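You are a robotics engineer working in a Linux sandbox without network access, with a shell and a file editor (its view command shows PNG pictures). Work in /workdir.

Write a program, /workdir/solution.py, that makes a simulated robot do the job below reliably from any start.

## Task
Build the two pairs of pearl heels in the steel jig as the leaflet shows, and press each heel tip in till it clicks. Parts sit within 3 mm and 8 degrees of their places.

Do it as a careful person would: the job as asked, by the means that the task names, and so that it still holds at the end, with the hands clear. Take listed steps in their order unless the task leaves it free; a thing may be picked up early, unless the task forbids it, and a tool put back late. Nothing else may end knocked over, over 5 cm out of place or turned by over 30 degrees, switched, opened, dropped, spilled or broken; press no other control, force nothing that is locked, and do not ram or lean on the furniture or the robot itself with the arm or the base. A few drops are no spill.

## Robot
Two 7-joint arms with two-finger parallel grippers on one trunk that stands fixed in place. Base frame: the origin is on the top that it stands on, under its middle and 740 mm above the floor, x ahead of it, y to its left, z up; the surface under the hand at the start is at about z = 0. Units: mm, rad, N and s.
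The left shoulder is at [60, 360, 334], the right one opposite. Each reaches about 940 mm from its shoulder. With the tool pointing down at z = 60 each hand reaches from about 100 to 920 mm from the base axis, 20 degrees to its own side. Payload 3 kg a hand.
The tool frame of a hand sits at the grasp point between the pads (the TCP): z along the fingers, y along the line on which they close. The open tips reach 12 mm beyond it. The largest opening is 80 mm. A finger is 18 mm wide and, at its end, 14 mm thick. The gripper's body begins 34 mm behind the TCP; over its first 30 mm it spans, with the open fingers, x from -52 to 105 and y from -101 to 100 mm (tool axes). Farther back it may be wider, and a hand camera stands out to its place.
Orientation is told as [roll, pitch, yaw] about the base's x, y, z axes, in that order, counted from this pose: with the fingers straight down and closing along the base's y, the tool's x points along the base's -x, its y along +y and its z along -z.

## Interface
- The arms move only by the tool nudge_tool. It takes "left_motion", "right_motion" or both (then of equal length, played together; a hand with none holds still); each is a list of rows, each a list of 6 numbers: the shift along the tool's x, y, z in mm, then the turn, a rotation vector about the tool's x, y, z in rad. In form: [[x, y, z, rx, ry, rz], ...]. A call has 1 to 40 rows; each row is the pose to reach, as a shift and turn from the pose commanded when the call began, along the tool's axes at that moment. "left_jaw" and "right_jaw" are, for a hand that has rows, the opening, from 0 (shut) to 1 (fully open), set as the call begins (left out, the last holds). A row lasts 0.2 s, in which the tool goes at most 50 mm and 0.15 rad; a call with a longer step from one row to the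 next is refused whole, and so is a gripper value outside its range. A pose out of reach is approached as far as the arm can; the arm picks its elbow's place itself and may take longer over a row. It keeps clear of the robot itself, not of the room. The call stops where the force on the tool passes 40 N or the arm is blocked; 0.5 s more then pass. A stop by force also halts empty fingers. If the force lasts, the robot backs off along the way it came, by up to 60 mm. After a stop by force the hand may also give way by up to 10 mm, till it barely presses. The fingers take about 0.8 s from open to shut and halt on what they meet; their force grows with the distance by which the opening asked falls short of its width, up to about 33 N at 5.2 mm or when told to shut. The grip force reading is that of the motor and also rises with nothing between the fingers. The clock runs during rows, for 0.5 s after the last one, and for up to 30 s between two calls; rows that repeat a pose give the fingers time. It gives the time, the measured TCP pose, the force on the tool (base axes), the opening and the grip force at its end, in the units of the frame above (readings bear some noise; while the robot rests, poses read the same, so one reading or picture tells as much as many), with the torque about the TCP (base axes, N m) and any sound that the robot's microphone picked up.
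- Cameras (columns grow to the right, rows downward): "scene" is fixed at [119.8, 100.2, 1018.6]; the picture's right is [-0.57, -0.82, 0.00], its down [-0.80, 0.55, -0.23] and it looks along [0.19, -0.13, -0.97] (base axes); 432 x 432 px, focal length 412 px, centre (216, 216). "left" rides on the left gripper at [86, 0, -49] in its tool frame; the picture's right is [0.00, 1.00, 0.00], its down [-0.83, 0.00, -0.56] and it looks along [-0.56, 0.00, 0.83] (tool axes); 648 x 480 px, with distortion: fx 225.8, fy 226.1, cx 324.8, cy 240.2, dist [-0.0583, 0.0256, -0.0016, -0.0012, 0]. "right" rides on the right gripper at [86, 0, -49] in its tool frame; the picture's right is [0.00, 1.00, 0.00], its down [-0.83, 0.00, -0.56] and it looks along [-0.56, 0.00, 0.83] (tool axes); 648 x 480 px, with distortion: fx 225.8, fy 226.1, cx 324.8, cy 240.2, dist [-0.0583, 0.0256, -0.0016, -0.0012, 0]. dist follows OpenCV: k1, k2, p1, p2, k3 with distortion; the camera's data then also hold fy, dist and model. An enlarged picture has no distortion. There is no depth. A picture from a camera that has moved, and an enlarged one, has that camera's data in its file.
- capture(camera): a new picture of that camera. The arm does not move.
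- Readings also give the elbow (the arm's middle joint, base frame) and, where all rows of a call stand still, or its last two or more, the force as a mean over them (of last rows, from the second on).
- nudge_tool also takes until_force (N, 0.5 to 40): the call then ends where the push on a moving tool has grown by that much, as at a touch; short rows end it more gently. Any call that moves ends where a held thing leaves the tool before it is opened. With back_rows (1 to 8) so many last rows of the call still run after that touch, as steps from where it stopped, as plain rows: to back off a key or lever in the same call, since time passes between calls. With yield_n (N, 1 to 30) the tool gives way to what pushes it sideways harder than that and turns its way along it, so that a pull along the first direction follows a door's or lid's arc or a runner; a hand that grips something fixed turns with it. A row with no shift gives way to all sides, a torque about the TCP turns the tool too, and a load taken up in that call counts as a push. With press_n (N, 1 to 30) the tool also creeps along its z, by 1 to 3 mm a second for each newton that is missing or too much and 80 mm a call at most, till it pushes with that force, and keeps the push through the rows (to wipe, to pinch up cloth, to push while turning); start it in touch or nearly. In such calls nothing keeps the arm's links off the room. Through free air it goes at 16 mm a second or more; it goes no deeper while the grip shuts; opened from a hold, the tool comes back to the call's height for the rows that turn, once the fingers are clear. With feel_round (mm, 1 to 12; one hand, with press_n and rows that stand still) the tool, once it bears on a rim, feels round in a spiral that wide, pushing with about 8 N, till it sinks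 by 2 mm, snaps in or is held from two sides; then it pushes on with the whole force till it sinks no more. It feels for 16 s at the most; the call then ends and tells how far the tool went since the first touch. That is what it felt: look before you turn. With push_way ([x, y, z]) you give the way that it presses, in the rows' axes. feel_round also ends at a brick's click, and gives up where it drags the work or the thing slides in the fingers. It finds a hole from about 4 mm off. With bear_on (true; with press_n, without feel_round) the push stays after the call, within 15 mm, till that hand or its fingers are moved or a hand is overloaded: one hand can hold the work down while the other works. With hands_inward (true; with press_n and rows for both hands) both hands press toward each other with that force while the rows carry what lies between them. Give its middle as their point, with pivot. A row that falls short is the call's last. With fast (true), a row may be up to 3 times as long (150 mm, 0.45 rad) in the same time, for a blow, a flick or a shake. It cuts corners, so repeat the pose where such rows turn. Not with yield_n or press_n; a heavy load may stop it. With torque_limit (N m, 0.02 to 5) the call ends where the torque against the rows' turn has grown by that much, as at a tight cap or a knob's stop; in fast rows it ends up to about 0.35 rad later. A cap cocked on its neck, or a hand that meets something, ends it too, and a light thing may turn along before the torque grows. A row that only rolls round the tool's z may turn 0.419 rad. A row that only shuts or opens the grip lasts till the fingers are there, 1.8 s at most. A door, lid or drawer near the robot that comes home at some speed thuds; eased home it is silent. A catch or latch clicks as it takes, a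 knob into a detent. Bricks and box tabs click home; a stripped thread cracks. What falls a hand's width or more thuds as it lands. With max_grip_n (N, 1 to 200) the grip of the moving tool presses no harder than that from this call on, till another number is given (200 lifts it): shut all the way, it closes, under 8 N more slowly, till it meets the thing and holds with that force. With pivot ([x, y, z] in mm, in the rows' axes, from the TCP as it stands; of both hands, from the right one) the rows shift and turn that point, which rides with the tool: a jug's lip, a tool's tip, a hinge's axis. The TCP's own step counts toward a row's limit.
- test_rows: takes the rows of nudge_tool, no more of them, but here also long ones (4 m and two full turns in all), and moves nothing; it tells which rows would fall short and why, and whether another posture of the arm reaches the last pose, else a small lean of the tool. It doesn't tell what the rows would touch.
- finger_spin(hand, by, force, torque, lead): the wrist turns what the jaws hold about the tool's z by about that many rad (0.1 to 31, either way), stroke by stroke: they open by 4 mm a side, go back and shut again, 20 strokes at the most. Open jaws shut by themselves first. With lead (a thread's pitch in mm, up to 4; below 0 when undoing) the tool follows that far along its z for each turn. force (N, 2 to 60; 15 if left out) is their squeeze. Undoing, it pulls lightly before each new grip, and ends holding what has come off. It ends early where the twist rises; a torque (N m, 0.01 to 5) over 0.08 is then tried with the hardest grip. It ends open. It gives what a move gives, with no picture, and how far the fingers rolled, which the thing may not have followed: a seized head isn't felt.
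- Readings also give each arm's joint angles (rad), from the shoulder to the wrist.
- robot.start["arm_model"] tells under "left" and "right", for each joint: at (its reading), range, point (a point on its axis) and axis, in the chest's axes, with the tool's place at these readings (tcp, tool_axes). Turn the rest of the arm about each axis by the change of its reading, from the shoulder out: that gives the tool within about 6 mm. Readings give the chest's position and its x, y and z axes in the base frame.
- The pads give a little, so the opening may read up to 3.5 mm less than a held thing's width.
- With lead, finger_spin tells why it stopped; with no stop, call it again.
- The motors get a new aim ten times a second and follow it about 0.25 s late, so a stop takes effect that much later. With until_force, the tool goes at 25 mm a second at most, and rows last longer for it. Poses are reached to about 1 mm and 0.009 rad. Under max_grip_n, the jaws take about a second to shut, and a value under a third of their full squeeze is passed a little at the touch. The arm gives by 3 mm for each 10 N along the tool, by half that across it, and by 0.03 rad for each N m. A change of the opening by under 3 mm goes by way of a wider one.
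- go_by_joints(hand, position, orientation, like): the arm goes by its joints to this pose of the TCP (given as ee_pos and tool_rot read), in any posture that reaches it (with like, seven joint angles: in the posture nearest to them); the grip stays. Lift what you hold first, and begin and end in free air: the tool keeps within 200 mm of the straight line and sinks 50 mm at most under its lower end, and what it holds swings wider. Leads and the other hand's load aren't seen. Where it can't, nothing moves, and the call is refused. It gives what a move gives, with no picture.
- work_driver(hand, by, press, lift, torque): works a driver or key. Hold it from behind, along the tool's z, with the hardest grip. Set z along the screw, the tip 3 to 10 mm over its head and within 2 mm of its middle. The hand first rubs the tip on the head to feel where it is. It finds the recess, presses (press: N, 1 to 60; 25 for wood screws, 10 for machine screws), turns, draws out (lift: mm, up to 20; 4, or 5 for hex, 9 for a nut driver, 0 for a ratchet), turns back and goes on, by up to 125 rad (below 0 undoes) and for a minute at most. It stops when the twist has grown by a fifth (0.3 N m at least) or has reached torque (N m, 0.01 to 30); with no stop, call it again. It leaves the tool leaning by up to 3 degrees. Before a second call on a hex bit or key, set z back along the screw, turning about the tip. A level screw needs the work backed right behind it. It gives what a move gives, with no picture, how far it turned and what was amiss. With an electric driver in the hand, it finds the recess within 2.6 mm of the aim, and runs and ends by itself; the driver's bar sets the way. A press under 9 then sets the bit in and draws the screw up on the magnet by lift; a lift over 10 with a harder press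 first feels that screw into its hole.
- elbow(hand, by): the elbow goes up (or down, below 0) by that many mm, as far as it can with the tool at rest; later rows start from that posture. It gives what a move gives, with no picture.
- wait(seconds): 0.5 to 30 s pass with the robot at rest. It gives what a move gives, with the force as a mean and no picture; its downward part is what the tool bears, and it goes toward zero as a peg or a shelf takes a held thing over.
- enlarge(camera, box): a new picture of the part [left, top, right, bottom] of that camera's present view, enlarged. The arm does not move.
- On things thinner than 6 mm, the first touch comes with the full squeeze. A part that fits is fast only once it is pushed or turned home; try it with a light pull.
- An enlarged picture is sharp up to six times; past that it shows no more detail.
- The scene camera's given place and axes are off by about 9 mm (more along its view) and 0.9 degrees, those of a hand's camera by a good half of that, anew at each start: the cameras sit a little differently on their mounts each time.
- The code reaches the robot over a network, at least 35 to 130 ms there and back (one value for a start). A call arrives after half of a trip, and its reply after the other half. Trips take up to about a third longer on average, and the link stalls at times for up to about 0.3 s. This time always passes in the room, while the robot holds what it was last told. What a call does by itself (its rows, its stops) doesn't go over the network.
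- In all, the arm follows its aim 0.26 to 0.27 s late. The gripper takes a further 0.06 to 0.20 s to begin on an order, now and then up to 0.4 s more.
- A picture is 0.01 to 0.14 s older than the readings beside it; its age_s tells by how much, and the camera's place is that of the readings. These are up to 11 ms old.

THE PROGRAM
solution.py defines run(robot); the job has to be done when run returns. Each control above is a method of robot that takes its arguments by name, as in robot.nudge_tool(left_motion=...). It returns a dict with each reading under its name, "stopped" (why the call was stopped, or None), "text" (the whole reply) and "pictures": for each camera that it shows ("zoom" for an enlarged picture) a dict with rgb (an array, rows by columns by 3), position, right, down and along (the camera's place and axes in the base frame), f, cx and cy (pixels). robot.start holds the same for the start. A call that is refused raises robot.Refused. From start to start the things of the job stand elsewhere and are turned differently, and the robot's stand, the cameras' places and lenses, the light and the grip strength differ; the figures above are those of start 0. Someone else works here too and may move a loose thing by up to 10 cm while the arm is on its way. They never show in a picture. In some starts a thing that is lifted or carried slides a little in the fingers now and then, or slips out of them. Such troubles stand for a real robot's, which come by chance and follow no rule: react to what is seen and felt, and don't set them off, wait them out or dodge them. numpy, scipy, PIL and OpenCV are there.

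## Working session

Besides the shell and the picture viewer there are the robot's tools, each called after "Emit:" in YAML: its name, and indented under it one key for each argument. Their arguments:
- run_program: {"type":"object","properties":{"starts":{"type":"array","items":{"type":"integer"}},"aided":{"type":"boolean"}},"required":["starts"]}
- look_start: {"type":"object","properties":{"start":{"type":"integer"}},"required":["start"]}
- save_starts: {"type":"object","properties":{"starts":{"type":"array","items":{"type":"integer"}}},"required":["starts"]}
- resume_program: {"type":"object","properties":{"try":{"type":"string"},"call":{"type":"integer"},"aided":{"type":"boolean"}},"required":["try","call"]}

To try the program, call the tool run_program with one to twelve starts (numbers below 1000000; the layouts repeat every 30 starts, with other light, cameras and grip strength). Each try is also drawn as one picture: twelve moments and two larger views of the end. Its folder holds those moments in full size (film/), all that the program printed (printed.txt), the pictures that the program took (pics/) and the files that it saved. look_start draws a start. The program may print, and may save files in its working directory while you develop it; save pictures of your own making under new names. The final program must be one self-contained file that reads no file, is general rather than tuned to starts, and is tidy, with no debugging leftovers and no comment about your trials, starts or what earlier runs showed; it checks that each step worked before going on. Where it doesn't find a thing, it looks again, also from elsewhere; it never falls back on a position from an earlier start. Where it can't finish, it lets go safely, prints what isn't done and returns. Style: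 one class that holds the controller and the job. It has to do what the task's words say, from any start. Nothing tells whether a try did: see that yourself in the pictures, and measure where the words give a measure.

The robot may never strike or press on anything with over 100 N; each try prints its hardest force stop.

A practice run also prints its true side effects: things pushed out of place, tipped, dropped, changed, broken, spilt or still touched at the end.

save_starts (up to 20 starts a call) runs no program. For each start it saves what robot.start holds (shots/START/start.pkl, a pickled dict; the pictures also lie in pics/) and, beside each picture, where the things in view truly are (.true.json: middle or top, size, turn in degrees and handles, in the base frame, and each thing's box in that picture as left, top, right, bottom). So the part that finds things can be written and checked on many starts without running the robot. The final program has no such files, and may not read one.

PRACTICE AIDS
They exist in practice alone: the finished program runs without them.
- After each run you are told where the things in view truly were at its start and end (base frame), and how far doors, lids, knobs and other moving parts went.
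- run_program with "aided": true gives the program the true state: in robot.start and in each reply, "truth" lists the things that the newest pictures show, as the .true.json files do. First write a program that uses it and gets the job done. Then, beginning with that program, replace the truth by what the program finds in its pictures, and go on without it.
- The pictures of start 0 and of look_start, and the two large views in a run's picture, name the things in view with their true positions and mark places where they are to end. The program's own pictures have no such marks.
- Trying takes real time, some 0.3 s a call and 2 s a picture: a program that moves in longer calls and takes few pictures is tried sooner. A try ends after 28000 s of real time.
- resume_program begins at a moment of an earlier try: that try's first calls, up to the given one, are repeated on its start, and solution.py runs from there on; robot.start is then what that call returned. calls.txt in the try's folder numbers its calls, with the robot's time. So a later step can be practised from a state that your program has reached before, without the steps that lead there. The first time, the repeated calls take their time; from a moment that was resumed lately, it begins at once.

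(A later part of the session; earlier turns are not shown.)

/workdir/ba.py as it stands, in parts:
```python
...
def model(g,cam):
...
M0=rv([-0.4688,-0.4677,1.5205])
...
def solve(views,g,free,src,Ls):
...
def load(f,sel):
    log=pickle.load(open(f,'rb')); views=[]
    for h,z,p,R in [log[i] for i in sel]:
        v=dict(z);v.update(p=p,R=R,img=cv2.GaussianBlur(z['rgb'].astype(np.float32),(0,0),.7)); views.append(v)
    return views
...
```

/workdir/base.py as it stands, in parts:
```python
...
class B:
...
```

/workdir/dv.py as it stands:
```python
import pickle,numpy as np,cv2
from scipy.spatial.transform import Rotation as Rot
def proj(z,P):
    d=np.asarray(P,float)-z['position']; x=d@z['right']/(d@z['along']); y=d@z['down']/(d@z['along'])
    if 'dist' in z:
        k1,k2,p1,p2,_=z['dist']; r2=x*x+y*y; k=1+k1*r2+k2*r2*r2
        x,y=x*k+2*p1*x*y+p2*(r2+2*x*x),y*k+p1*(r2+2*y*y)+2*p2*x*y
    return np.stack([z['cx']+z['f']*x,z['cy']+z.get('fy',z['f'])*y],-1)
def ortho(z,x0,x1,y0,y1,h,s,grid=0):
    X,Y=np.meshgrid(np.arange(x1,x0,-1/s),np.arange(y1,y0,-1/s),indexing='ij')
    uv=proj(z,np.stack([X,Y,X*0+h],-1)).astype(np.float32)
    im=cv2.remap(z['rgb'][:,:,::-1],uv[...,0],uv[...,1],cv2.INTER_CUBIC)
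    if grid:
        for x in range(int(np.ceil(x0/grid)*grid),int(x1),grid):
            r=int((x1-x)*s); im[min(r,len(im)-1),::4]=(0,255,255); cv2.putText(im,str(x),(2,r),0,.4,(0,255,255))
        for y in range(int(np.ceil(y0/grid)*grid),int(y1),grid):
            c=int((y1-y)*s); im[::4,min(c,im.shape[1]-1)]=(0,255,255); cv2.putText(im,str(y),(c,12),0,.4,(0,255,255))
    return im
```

View /workdir/v/a.png

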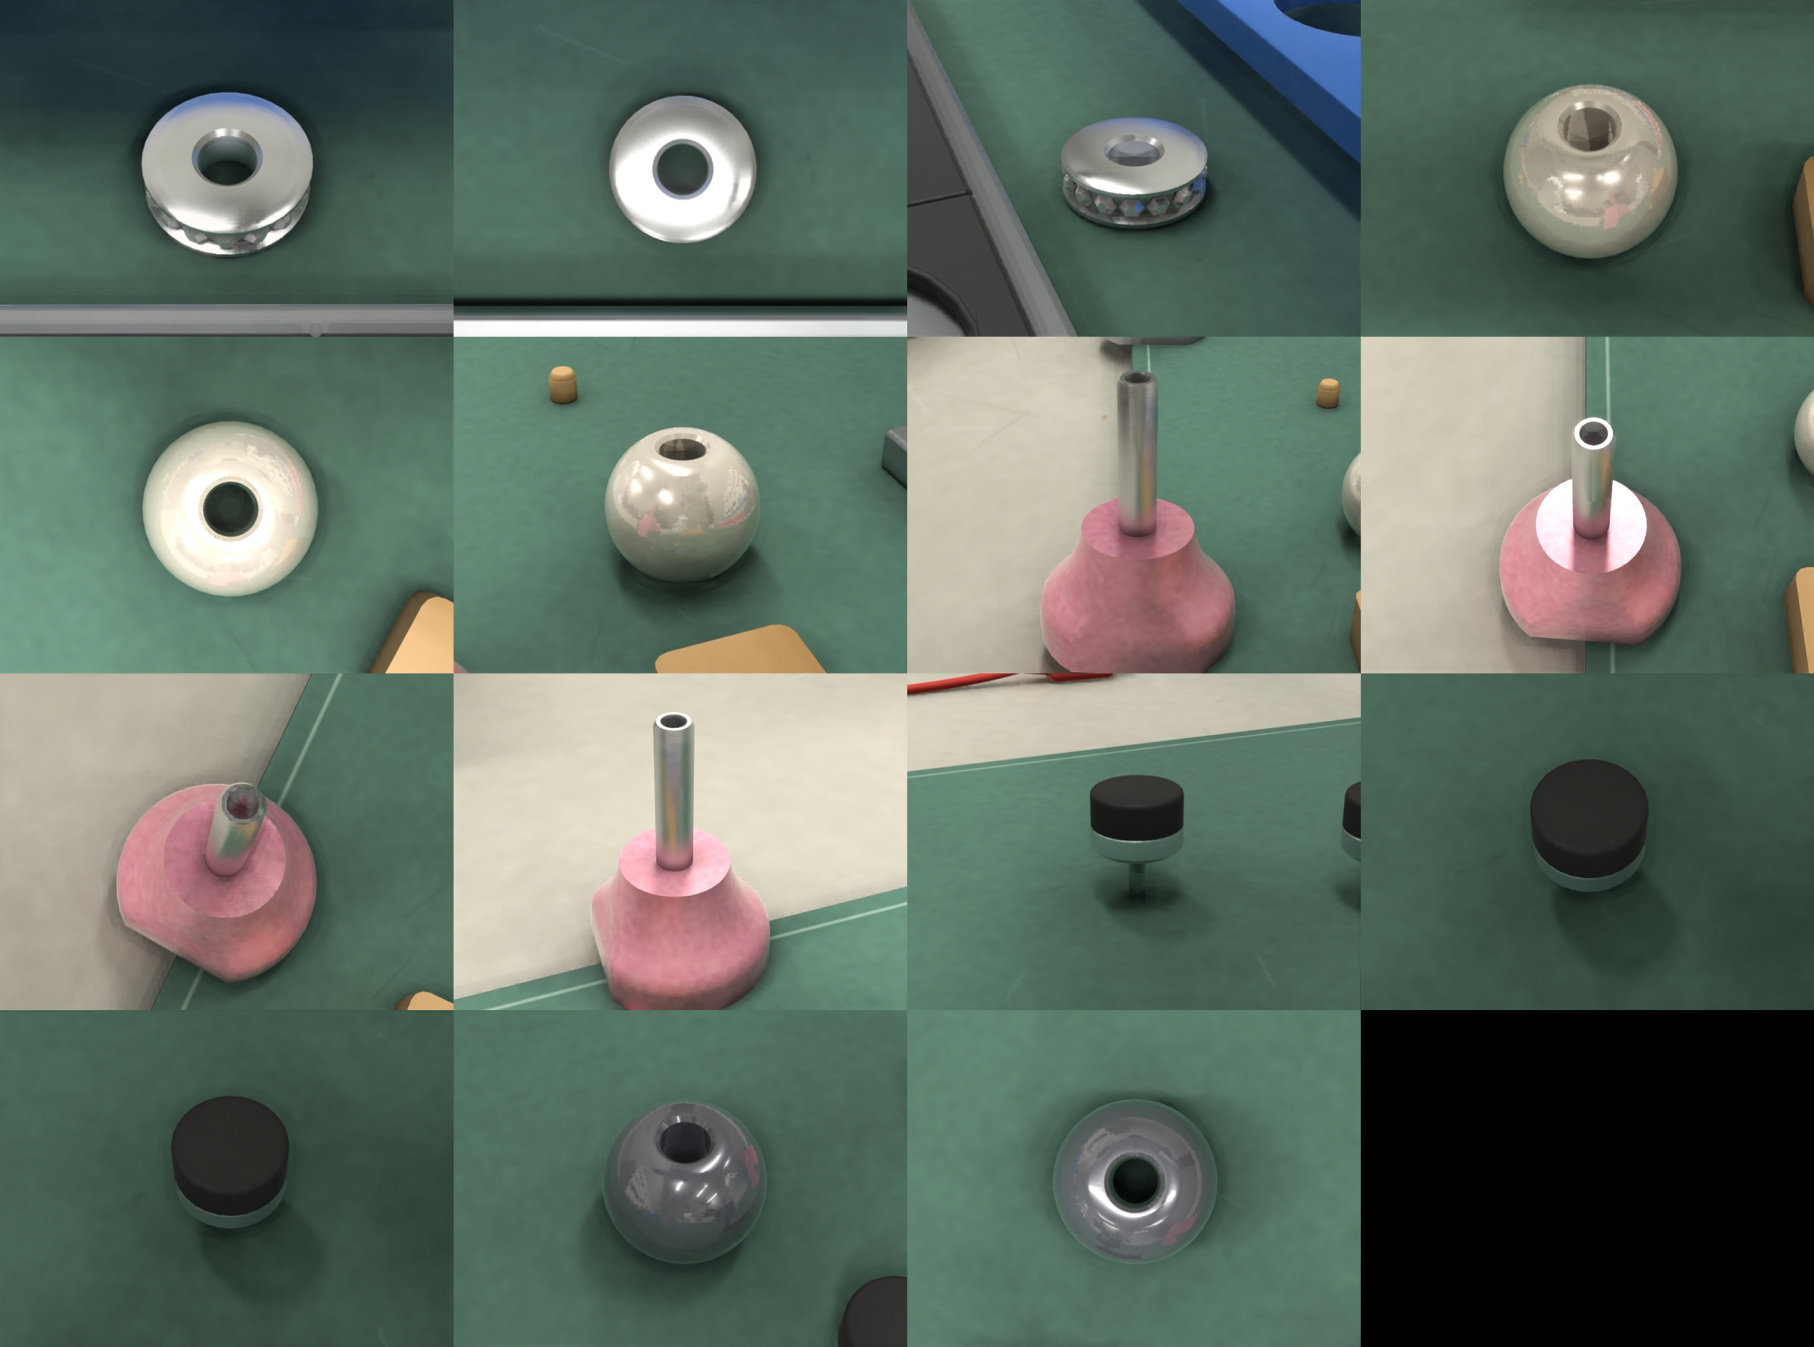

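```bash
cd /workdir; python3 -c "
from ba import *
for f in ('runs/006_start0/log.pkl',):
  for h,z,p,R in pickle.load(open(f,'rb')):
    print(np.round(p),np.round(R.T@(z['position']-p),2),np.round(Rot.from_matrix(M0.T@R.T@np.c_[z['right'],z['down'],z['along']]).as_rotvec(),4),z['f'])
"; cat runs/006_start0/calls.txt | head -12
```

```text
[414. -44.  87.] [ 85.9   0.2 -48.7] [-0.0002  0.0004  0.0002] 1346.8
[454. -41.  95.] [ 85.87   0.18 -48.48] [-0.0007  0.0006 -0.001 ] 1346.8
[394. -85.  93.] [ 85.76   0.2  -48.2 ] [-0.0026 -0.0011 -0.0015] 1346.8
[240. 134. 114.] [ 85.9    0.27 -48.3 ] [-0.0004  0.0005  0.001 ] 1347.8
[287. 158. 102.] [ 85.62   0.22 -48.57] [-0.0006  0.0006 -0.0006] 1347.8
[227.  80. 113.] [ 86.35   0.31 -48.56] [-0.0013 -0.0009 -0.0017] 1346.8
[182.  36. 134.] [ 86.22   0.14 -48.51] [-0.0007 -0.0005 -0.0018] 1286.4
[180. 102. 132.] [ 8.564e+01  6.000e-02 -4.861e+01] [-0.0011 -0.0008 -0.0019] 1101.8
[165. 116. 136.] [ 85.7    0.22 -48.96] [ 0.001  -0.0016  0.0003] 1275.1
[239.  86. 141.] [ 85.77   0.35 -48.52] [ 0.0003 -0.0029 -0.002 ] 1287.2
[309. 255.  99.] [ 86.04   0.17 -48.65] [ 0.0002  0.0001 -0.0001] 1346.8
[335. 326. 105.] [ 85.87   0.21 -48.13] [-0.0019 -0.0006 -0.0004] 1347.8
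[337. 329. 104.] [ 8.594e+01  5.000e-02 -4.848e+01] [-0.0012  0.0003  0.0001] 1346.8
[ 368. -300.  123.] [ 86.13  -0.28 -48.63] [0.0008 0.0003 0.0003] 1347.8
[ 416. -315.  112.] [ 85.6    0.16 -48.7 ] [ 0.0001  0.0011 -0.0006] 1346.8
1 2.2 s nudge_tool
2 4.0 s nudge_tool
3 4.2 s test_rows
4 4.3 s test_rows
5 4.4 s test_rows
6 4.5 s test_rows
7 4.7 s test_rows
8 4.8 s test_rows
9 4.9 s test_rows
10 5.7 s nudge_tool
11 6.6 s nudge_tool
12 7.4 s nudge_tool
```

```bash
mkdir -p /workdir/src; cd /workdir; cat > src/10_geom.py <<'E'


# ---------------------------------------------------------------- geometry

def unit(v):
    v = np.asarray(v, float)
    return v / np.maximum(np.linalg.norm(v, axis=-1, keepdims=True), 1e-12)


def dot(a, b):
    return np.einsum('...i,...i->...', a, b)


def turn(vector):
    """Rotation matrices of rotation vectors."""
    return Rotation.from_rotvec(np.array(vector, float)).as_matrix()


def turn_vector(matrix):
    return Rotation.from_matrix(np.array(matrix, float)).as_rotvec()


def angle_between(a, b):
    return np.arccos(np.clip(dot(unit(a), unit(b)), -1, 1))


def swing(a, b):
    """The shortest rotation that takes direction a to direction b."""
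    axis = np.cross(a, b)
    if np.linalg.norm(axis) < 1e-9:
        axis = np.cross(a, [0.6, 0.48, 0.64])
    return turn(unit(axis) * angle_between(a, b))


def frame(position=(0, 0, 0), rotation=None):
    """A pose as a 4 x 4 matrix; stacks of positions or rotations give stacks of poses."""
    position = np.asarray(position, float)
    rotation = np.eye(3) if rotation is None else np.asarray(rotation, float)
    pose = np.zeros(np.broadcast_shapes(position.shape[:-1], rotation.shape[:-2]) + (4, 4))
    pose[..., :3, :3], pose[..., :3, 3], pose[..., 3, 3] = rotation, position, 1
    return pose


def inverse(pose):
    return np.linalg.inv(pose)


def carry(pose, points):
    """Points (..., n, 3) given in a pose's own frame, in the outer frame."""
    return points @ np.swapaxes(pose[..., :3, :3], -1, -2) + pose[..., None, :3, 3]


def shifted(pose, shift):
    moved = pose.copy()
    moved[..., :3, 3] += shift
    return moved


def tool_axes(roll=0.0, pitch=0.0, yaw=0.0):
    return Rotation.from_euler('xyz', [roll, pitch, yaw]).as_matrix() @ TOOL_DOWN


def sphere_directions(count):
    k = np.arange(count) + 0.5
    z = 1 - 2 * k / count
    azimuth = k * np.pi * (3 - np.sqrt(5))
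    return np.c_[np.sqrt(1 - z * z) * np.cos(azimuth), np.sqrt(1 - z * z) * np.sin(azimuth), z]
E
cat > src/20_contour.py <<'E'


# ---------------------------------------------------------------- contour models
# A model maps eye positions (h, 3), given in the thing's frame, to its contour: points (h, n, 3),
# unit directions across the contour, a mask of those in sight, and for each point its polarity
# (+1 brighter along that direction, -1 darker, 0 either) and the length of contour it stands for.

def edge_points(eye, points, outward, low, high, fillet, crease):
    """Contour along a level edge between two faces whose normals rise by `low` and `high` degrees."""
    sight = unit(eye[:, None] - points)
    n0, n1 = (outward * np.cos(a)[..., None] + UP * np.sin(a)[..., None] for a in np.radians([low, high]))
    f0, f1 = dot(n0, sight), dot(n1, sight)
    outline = (f0 > 0) != (f1 > 0)
    across = unit(np.cross(np.cross(UP, outward), sight))
    sense = np.where(outline, dot(across, n0 + n1), dot(across, n1 - n0))
    across = across * np.sign(sense)[..., None]
    points = points + fillet[..., None] * np.where(outline[..., None], across, unit(n0 + n1))
    return points, across, outline | (crease & (f0 > 0))


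def rim_contour(shape, eye):
    rims = np.array(shape.rims, float)
    counts = np.clip((rims[:, 0] + rims[:, 2]) * 3, 16, 54).astype(int)
    r, z, fillet, low, high, crease, polarity = np.repeat(rims, counts, 0).T
    azimuth = np.concatenate([(np.arange(n) + 0.5) * 2 * np.pi / n for n in counts])
    outward = np.c_[np.cos(azimuth), np.sin(azimuth), 0 * azimuth]
    points = outward * r[:, None] + UP * z[:, None]
    length = 2 * np.pi * (r + fillet) / np.repeat(counts, counts)
    cut = points[:, 0] < fillet - shape.flat
    points[cut, 0], outward[cut] = fillet[cut] - shape.flat, (-1, 0, 0)
    return edge_points(eye, points, outward, low, high, fillet, crease > 0) + (polarity, length)


def flank_contour(shape, eye):
    """Where the line of sight grazes the smooth sides of a turned part."""
    r, z, rise, length = np.repeat(np.array(shape.flanks, float), 2, 0).T
    rise, side = np.radians(rise), np.resize([1, -1], len(r))
    reach = np.maximum(np.hypot(eye[:, :1], eye[:, 1:2]), 1e-6)
    cosine = (r - np.tan(rise) * (eye[:, 2:] - z)) / reach
    azimuth = np.arctan2(eye[:, 1:2], eye[:, :1]) + side * np.arccos(np.clip(cosine, -1, 1))
    outward = np.stack([np.cos(azimuth), np.sin(azimuth), 0 * azimuth], -1)
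    points = outward * r[:, None] + UP * z[:, None]
    across = outward * np.cos(rise)[:, None] + UP * np.sin(rise)[:, None]
    seen = (abs(cosine) < 1) & ((r < 0.7 * shape.flat) | (outward[..., 0] > -0.6))
    return points, across, seen, 0 * r, length


def ball_contour(shape, eye, count=48):
    sight = unit(eye)[:, None]
    first = unit(np.cross(sight, [0.6, 0.48, 0.64]))
    around = (np.arange(count) * 2 * np.pi / count)[:, None]
    sine = (shape.ball / np.linalg.norm(eye, axis=1))[:, None, None]
    across = (first * np.cos(around) + np.cross(sight, first) * np.sin(around)) * np.sqrt(1 - sine ** 2) + sight * sine
    points = across * shape.ball
    seen = abs(points[..., 2]) < shape.outer[-1][0] - 0.3
    return points, across, seen, np.zeros(count), np.full(count, 2 * np.pi * shape.ball / count)


def join_contours(pieces):
    return tuple(np.concatenate([piece[k] for piece in pieces], 1 if k < 3 else 0) for k in range(5))


def within(shape, points):
    """Which points lie in the material of a turned part."""
    r, z = np.hypot(points[..., 0], points[..., 1]), points[..., 2]
    return ((r < np.interp(z, *np.transpose(shape.outer), left=0, right=0) - 0.15)
            & (r > np.interp(z, *np.transpose(shape.bore)) + 0.15) & (points[..., 0] > 0.2 - shape.flat))


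def part_contour(shape, eye):
    pieces = [rim_contour(shape, eye)]
    if shape.flanks:
        pieces.append(flank_contour(shape, eye))
    if shape.ball:
        pieces.append(ball_contour(shape, eye))
    points, across, seen, polarity, length = join_contours(pieces)
    start = points[seen]
    rays = start[:, None] + unit(eye[np.nonzero(seen)[0]] - start)[:, None] * RAY_STEPS[:, None]
    seen[seen] = ~within(shape, rays).any(1)
    return points, across, seen, polarity, length


# ---------------------------------------------------------------- fitting models to pictures

def project(view, points):
    local = (points - view.pose[:3, 3]) @ view.pose[:3, :3]
    return view.centre + view.f * local[..., :2] / np.maximum(local[..., 2:], 1e-3)


def sight_lines(view, pixels):
    pixels = (np.asarray(pixels, float) - view.centre) / view.f
    return unit(np.concatenate([pixels, np.ones_like(pixels[..., :1])], -1) @ view.pose[:3, :3].T)


def on_level(view, pixels, height):
    """Where the lines of sight through these pixels meet the level plane at that height."""
    lines = sight_lines(view, pixels)
    return view.pose[:3, 3] + lines * (height - view.pose[2, 3]) / np.minimum(lines[..., 2:], -1e-3)


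def in_picture(view, pixels, margin=3):
    rows, columns = view.rgb.shape[:2]
    return ((pixels > margin) & (pixels < (columns - 1 - margin, rows - 1 - margin))).all(-1)


def sample(image, pixels):
    """Interpolated values of an image at pixels of any shape (..., 2)."""
    flat = pixels.reshape(-1, 2).astype(np.float32)
    padded = np.zeros((len(flat) // 1024 + 1, 1024, 2), np.float32)
    padded.reshape(-1, 2)[:len(flat)] = flat
    values = cv2.remap(image, padded, None, cv2.INTER_LINEAR, borderMode=cv2.BORDER_REPLICATE)
    return values.reshape((-1,) + image.shape[2:])[:len(flat)].reshape(pixels.shape[:-1] + image.shape[2:])


def smoothed(view, sigma):
    """The picture blurred by about sigma pixels, on a scale on which shade hides no contrast."""
    level = int(np.clip(round(2 * np.log2(max(sigma, 0.1))), 0, 8))
    if level not in view.blurs:
        tone = 50 * np.log(view.rgb.astype(np.float32) + 45)
        view.blurs[level] = cv2.GaussianBlur(tone, (0, 0), 2 ** (level / 2))
    return view.blurs[level], 2 ** (level / 2)


def unhidden(view, points):
    """Which points are in the picture and not behind the fingers or the hand."""
    pixels = project(view, points)
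    clear = in_picture(view, pixels) & ((points - view.pose[:3, 3]) @ view.pose[:3, 2] > 10)
    if view.tool is not None:
        to_tool = inverse(view.tool)
        eye = carry(to_tool, view.pose[None, :3, 3])[0]
        span = carry(to_tool, points) - eye
        span[abs(span) < 1e-9] = 1e-9
        for low, high in view.screens:
            a, b = (low - eye) / span, (high - eye) / span
            enter, leave = np.minimum(a, b).max(-1), np.maximum(a, b).min(-1)
            clear &= (enter > leave) | (enter > 1) | (leave < 0)
    return clear


def find_edges(view, points, across, polarity, reach):
    """For each contour point: how far (mm) the likeliest edge within reach lies, and how clear it is (0 to 1)."""
    pixels = project(view, points)
    stride = project(view, points + 0.1 * across) * 10 - pixels * 10
    scale = np.median(np.linalg.norm(stride, axis=1))
    step = max(reach / 5, 0.6 / scale)
    image, sigma = smoothed(view, 0.8 * step * scale)
    offsets = np.arange(-7, 8) * step
    profile = sample(image, pixels[:, None] + stride[:, None] * offsets[:, None])
    slope = (profile[:, 2:] - profile[:, :-2]) * max(1, sigma / (step * scale))
    bright = slope.mean(2)
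    power = np.sqrt(bright ** 2 + 2 * ((slope - bright[..., None]) ** 2).sum(2))
    power = np.where(polarity[:, None] * bright < 0, 0.15 * power, power)
    before, here, after = power[:, :-2], power[:, 1:-1], power[:, 2:]
    merit = ((here >= before) & (here >= after)) * here / (here + 12) * np.exp(-0.5 * (np.arange(-5, 6) / 3.5) ** 2)
    row, best = np.arange(len(points)), merit.argmax(1)
    before, here, after = before[row, best], here[row, best], after[row, best]
    offset = (best - 5 + np.clip(0.5 * (before - after) / np.minimum(before - 2 * here + after, -1e-6), -.5, .5)) * step
    along = unit(stride[:, ::-1] * (1, -1)) * sigma * 1.5
    ends = sample(image, (pixels + stride * offset[:, None])[:, None] + np.stack([along, -along], 1))
    here = np.maximum(here - 0.7 * abs((ends[:, 0] - ends[:, 1]).mean(1)), 0)
    return offset, (merit[row, best] > 0) * here ** 2 / (here ** 2 + 2.5 ** 2)


def measure(view, model, poses, reach):
    """Compare a model at several poses with one picture. One row for each contour point in sight."""
    eye = np.einsum('hji,hj->hi', poses[:, :3, :3], view.pose[:3, 3] - poses[:, :3, 3])
    points, across, seen, polarity, length = model(eye)
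    points, across = carry(poses, points), across @ np.swapaxes(poses[:, :3, :3], 1, 2)
    seen[seen] = unhidden(view, points[seen])
    owner, index = np.nonzero(seen)
    points, across = points[seen], across[seen]
    offset, clarity = find_edges(view, points, across, polarity[index], reach) if len(owner) else np.zeros((2, 0))
    return Record(owner=owner, index=index, points=points, across=across, offset=offset, clarity=clarity,
                  length=length[index])


def fit(views, model, poses, reaches, prior=None):
    """Draw each pose onto the edges of the pictures, searching `reaches` mm in turn.

    prior(poses) gives further equations: rows (h, k, 6) on shift and turn, and their right sides (h, k).
    Returns the poses, the length of contour that each explains, and the share that this is of all in sight.
    """
    poses = np.array(poses, float).reshape(-1, 4, 4)
    count = len(poses)
    for reach in reaches:
        found = [measure(view, model, poses, reach) for view in views]
        owner, points, across, offset, clarity, length = (
            np.concatenate([getattr(f, name) for f in found])
            for name in ('owner', 'points', 'across', 'offset', 'clarity', 'length'))
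        rows = np.c_[across, np.cross(points - poses[owner, :3, 3], across)]
        gather = sparse.csr_matrix((np.ones(len(owner)), (owner, np.arange(len(owner)))), (count, len(owner)))
        base = np.tile(np.diag([0.05] * 3 + [8.0] * 3) / reach ** 2, (count, 1, 1))
        pull = np.zeros((count, 6))
        if prior:
            extra, wanted = prior(poses)
            base += np.swapaxes(extra, 1, 2) @ extra
            pull += np.einsum('hki,hk->hi', extra, wanted)
        squares = (rows[:, :, None] * rows[:, None]).reshape(-1, 36)
        miss = offset
        for spread in (0.6 * reach, 0.35 * reach, 0.25 * reach):
            weight = clarity / (1 + (miss / spread) ** 2) ** 2 / (0.08 + 0.4 * reach) ** 2
            normal = base + (gather @ (squares * weight[:, None])).reshape(-1, 6, 6)
            step = np.linalg.solve(normal, (pull + gather @ (rows * (weight * offset)[:, None]))[..., None])[..., 0]
            miss = offset - dot(rows, step[owner])
        poses = frame(poses[:, :3, 3] + step[:, :3], turn(step[:, 3:]) @ poses[:, :3, :3])
    explained = gather @ (length * clarity * np.exp(-0.5 * (miss / (0.06 + 0.25 * reach)) ** 2))
    return poses, explained, explained / np.maximum(gather @ length, 1e-6)
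E
cat > src/00_head.py <<'E'
"""Build two pairs of pearl heels in the steel jig, in the order of the leaflet."""
from functools import partial
from types import SimpleNamespace as Record

import cv2
import numpy as np
from scipy import sparse
from scipy.spatial.transform import Rotation

UP = np.array([0.0, 0.0, 1.0])
TOOL_DOWN = np.diag([-1.0, 1.0, -1.0])
RAY_STEPS = np.array([0.8, 1.6, 3, 5, 7.5, 10, 14, 19, 25, 32, 40])
E
cat > shp.py <<'E'
from types import SimpleNamespace as Record
import numpy as np
def ring(g):
    R,zr,f,b,c,zc,H=(g[k] for k in 'R zr f b c zc H'.split())
    return Record(flat=99,ball=0,flanks=[],outer=[(-H,10),(-zr,R),(zr,R),(H,10)],bore=[(-H,c),(-zc,b),(zc,b),(H,c)],
      rims=[(R-f,zr,f,-30,80,0,0),(R-f,-zr,f,-80,30,0,0),(g['R2'],g['z2'],0,-90,0,1,0),(g['R2'],-g['z2'],0,0,90,1,0),(c,H,0,90,135,1,0),(b,zc,0,135,180,1,0),(c,-H,0,-90,-135,1,0),(b,-zc,0,-135,-180,1,0)])
RING=dict(R=12.5,zr=2.9,f=.5,b=4.4,c=5.2,zc=3.2,H=4,R2=12.5,z2=2.5)
def pearl(g):
    R,b,c,zc,H=(g[k] for k in 'R b c zc H'.split())
    return Record(flat=99,ball=R,flanks=[],outer=[(z,np.sqrt(R*R-z*z)-.1) for z in np.linspace(-H,H,15)],bore=[(-H,c),(-zc,b),(zc,b),(H,c)],
      rims=[(c,H,0,90,135,1,0),(b,zc,0,135,180,1,-1),(c,-H,0,-90,-135,1,0),(b,-zc,0,-135,-180,1,-1)])
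PEARL=dict(R=14.5,b=4.4,c=5.2,zc=12.2,H=13)
def tip(g):
    R,zt,f,zs,zb,fb,Rc,rp,zp=(g[k] for k in 'R zt f zs zb fb Rc rp zp'.split())
    return Record(flat=99,ball=0,flanks=[(R,z,0,2) for z in (0,2,4)]+[(Rc,-4,0,2)]+[(rp,z,0,1.5) for z in np.arange(-15.5,-6,1.5)],outer=[(zp,rp),(zb-.01,rp),(zb,R-.3),(zt,R-.3)],bore=[(0,-1)],
      rims=[(R-f,zt-f,f,0,90,0,0),(R,zs,0,-1,1,1,0),(Rc-fb,zb+fb,fb,-90,0,0,0),(rp-1,zp+1,1,-90,0,0,0)])
TIP=dict(R=9,zt=6,f=.8,zs=-2,zb=-6,fb=.3,Rc=9,rp=1.6,zp=-17)
def block(g):
    lv=[13,16,19,22,25]; rs=[g['r%d'%z] for z in lv]
    zz=[g['zs']+1]+lv+[g['zt']]; rr=[g['R']-.2]+rs+[g['rt']]; sl=np.degrees(np.arctan(-np.gradient(rr,zz)))[1:-1]
    return Record(flat=g['F'],ball=0,flanks=[(g['R'],z,0,2) for z in (3,5,7)]+[(r,z,a,3) for r,z,a in zip(rs,lv,sl)]+[(g['t'],z,0,2.5) for z in np.arange(28,59,2.5)],
      outer=[(0,21)]+[(z,r-.4) for z,r in zip(zz,rr)]+[(g['zt']+.01,g['t']),(60,g['t']-.3)],bore=[(50,-1),(57,1.6),(60,g['fu'])],
      rims=[(g['R']-g['fb'],g['fb'],g['fb'],-90,0,0,0),(g['R']-g['fs'],g['zs'],g['fs'],0,40,0,0),(g['rt'],g['zt'],0,15,90,1,0),(g['to'],60,0,35,90,1,0),(g['fu'],60,0,90,150,1,0),(g['t'],g['zc'],0,0,35,0,0)])
BLOCK=dict(R=22,F=18,fb=1.5,zs=9,fs=4,r13=20.5,r16=17.5,r19=15,r22=13.5,r25=12.7,rt=12.5,zt=26,t=4,to=3.5,fu=2.8,zc=59.2)
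E
cat > dev.py <<'E'
import glob,pickle
exec(''.join(open(f).read() for f in sorted(glob.glob('/workdir/src/*.py'))))
M0=turn([-0.4688,-0.4677,1.5205])
def oldview(z,p,R,off=(-4.32,.49,6.34),rv=(-.0025,.0015,.0042)):
    tool=frame(p,R)
    return Record(rgb=z['rgb'],f=z['f'],centre=np.array([z['cx'],z['cy']])-.5,pose=tool@frame(np.array([86,0,-49.])+off,M0@turn(rv)),tool=None,screens=[],blurs={})
def draw(view,model,pose,im=None,S=1,reach=.3):
    if im is None: im=cv2.resize(view.rgb[:,:,::-1],None,fx=S,fy=S,interpolation=cv2.INTER_CUBIC)
    m=measure(view,model,pose[None],reach)
    for (u,v),o,c in zip((project(view,m.points)+.5)*S-.5,m.offset,m.clarity):
        cv2.circle(im,(int(round(u*16)),int(round(v*16))),22,(0,255,0) if c>.4 and abs(o)<.5*reach else (0,0,255),-1,cv2.LINE_AA,4)
    return im
def grid(ims,n,out,flip=True,scale=1):
    H=max(i.shape[0] for i in ims);W=max(i.shape[1] for i in ims)
    ims=[cv2.copyMakeBorder(np.ascontiguousarray(i[::-1,::-1] if flip else i),0,H-i.shape[0],0,W-i.shape[1],0) for i in ims]
    while len(ims)%n: ims.append(np.zeros_like(ims[0]))
    im=np.vstack([np.hstack(ims[i:i+n]) for i in range(0,len(ims),n)])
    cv2.imwrite(out,im if scale==1 else cv2.resize(im,None,fx=scale,fy=scale,interpolation=cv2.INTER_AREA))
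E
cat > fs.py <<'E'
from dev import *
from shp import *
V=[oldview(z,p,R) for h,z,p,R in pickle.load(open('runs/006_start0/log.pkl','rb'))]
def shapefit(fn,g,free,sets,reaches):
    g=dict(g); poses=[]
    for vs,T in sets:
        m=partial(part_contour,fn(g)); T=fit(vs,m,T,[3,2,1.5,1,.7])[0][0]; poses.append([T.copy() for v in vs])
    for reach in reaches:
        A=[];B=[];W=[]; n=len(free); nv=sum(len(s[0]) for s in sets); k=0; ncol=n+6*len(sets)+2*nv
        for si,(vs,_) in enumerate(sets):
            for vi,v in enumerate(vs):
                T=poses[si][vi]; m=measure(v,partial(part_contour,fn(g)),T[None],reach)
                eye=carry(inverse(T),v.pose[None,:3,3]); J=np.zeros((len(m.index),ncol))
                for i,key in enumerate(free):
                    h=dict(g);h[key]+=.01; P=carry(T,part_contour(fn(h),eye)[0][0])
                    if len(P)==part_contour(fn(g),eye)[0].shape[1]: J[:,i]=np.clip(dot(P[m.index]-m.points,m.across)/.01,-3,3)
                J[:,n+6*si:n+6*si+6]=np.c_[m.across,np.cross(m.points-T[:3,3],m.across)]
                J[:,n+6*len(sets)+2*k:n+6*len(sets)+2*k+2]=m.across@v.pose[:3,:2]; k+=1
                A.append(J);B.append(m.offset);W.append(m.clarity)
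        A=np.vstack(A);B=np.concatenate(B);W=np.concatenate(W); d=np.zeros(ncol)
        lam=np.r_[[.3]*n,[.01,.01,.01,1,1,1]*len(sets),[3]*(2*nv)]
        for it in range(8):
            w=W/(1+((B-A@d)/(.3*reach))**2)**2; d=np.linalg.solve(A.T@(A*w[:,None])+np.diag(lam),A.T@(w*B))
        for i,key in enumerate(free): g[key]+=d[i]
        k=0
        for si,(vs,_) in enumerate(sets):
            s=d[n+6*si:n+6*si+6]
            for vi,v in enumerate(vs):
                T=poses[si][vi]; poses[si][vi]=frame(T[:3,3]+s[:3]+v.pose[:3,:2]@d[n+6*len(sets)+2*k:n+6*len(sets)+2*k+2],turn(s[3:])@T[:3,:3]); k+=1
    print(fn.__name__,{k:round(float(g[k]),2) for k in g},'med',np.median(abs(B)).round(3))
    ims=[]
    for (vs,_),Ts in zip(sets,poses):
        print('  ',[np.round(T[:3,3],2).tolist() for T in Ts],np.round(Ts[0][:3,2],3),np.round(np.degrees(np.arctan2(Ts[0][1,0],Ts[0][0,0])),1))
        for v,T in zip(vs,Ts): ims.append(draw(v,partial(part_contour,fn(g)),T)[40:440,124:524])
    return ims
if __name__=='__main__':
    rs=[.7,.5,.4,.3,.3,.25,.25]
    ims=shapefit(ring,RING,'R zr b c zc H z2 R2'.split(),[(V[0:3],frame([411,-43,13]))],rs)
    ims+=shapefit(pearl,PEARL,'R b c zc H'.split(),[(V[3:6],frame([249,136,22])),(V[13:15],frame([372,-314,22]))],rs)
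    ims+=shapefit(block,BLOCK,list(BLOCK),[(V[6:10],frame([182,105,9],turn([0,0,np.radians(86)])))],[1,1]+rs)
    ims+=shapefit(tip,TIP,'R f zs zb Rc rp zp'.split(),[(V[10:13],frame([336,327,26]))],rs)
    grid(ims,5,'v/a.png',scale=.95)
E
time python3 fs.py
```

```text
ring {'R': 12.55, 'zr': 2.81, 'f': 0.5, 'b': 4.37, 'c': 5.16, 'zc': 2.84, 'H': 3.64, 'R2': 12.54, 'z2': 3.01} med 0.023
   [[410.63, -42.95, 12.94], [410.65, -42.78, 12.99], [410.85, -42.91, 13.0]] [0.002 0.003 1.   ] 0.0
pearl {'R': 14.97, 'b': 4.37, 'c': 5.15, 'zc': 12.18, 'H': 13.02} med 0.019
   [[248.72, 136.18, 21.64], [248.61, 135.94, 21.69], [249.0, 136.13, 21.82]] [0.001 0.001 1.   ] 0.0
   [[371.65, -313.44, 21.88], [371.48, -314.01, 22.03]] [-0.003  0.001  1.   ] -0.0
block {'R': 21.67, 'F': 17.41, 'fb': -1.0, 'zs': 6.36, 'fs': 3.79, 'r13': 20.48, 'r16': 17.48, 'r19': 14.83, 'r22': 13.6, 'r25': 12.14, 'rt': 12.01, 'zt': 25.67, 't': 3.96, 'to': 3.44, 'fu': 2.52, 'zc': 59.02} med 0.034
   [[182.28, 102.86, 9.24], [182.11, 102.71, 9.14], [182.22, 102.89, 9.24], [182.41, 103.02, 9.17]] [0.001 0.001 1.   ] 85.6
tip {'R': 8.91, 'zt': 6.0, 'f': 1.3, 'zs': -1.29, 'zb': -5.47, 'fb': 0.3, 'Rc': 8.93, 'rp': 1.65, 'zp': -17.81} med 0.021
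   [[336.05, 326.72, 26.26], [335.91, 326.76, 26.25], [335.7, 326.87, 26.25]] [0.012 0.021 1.   ] -0.0
real	0m7.987s
user	0m6.915s
sys	0m0.799s
```

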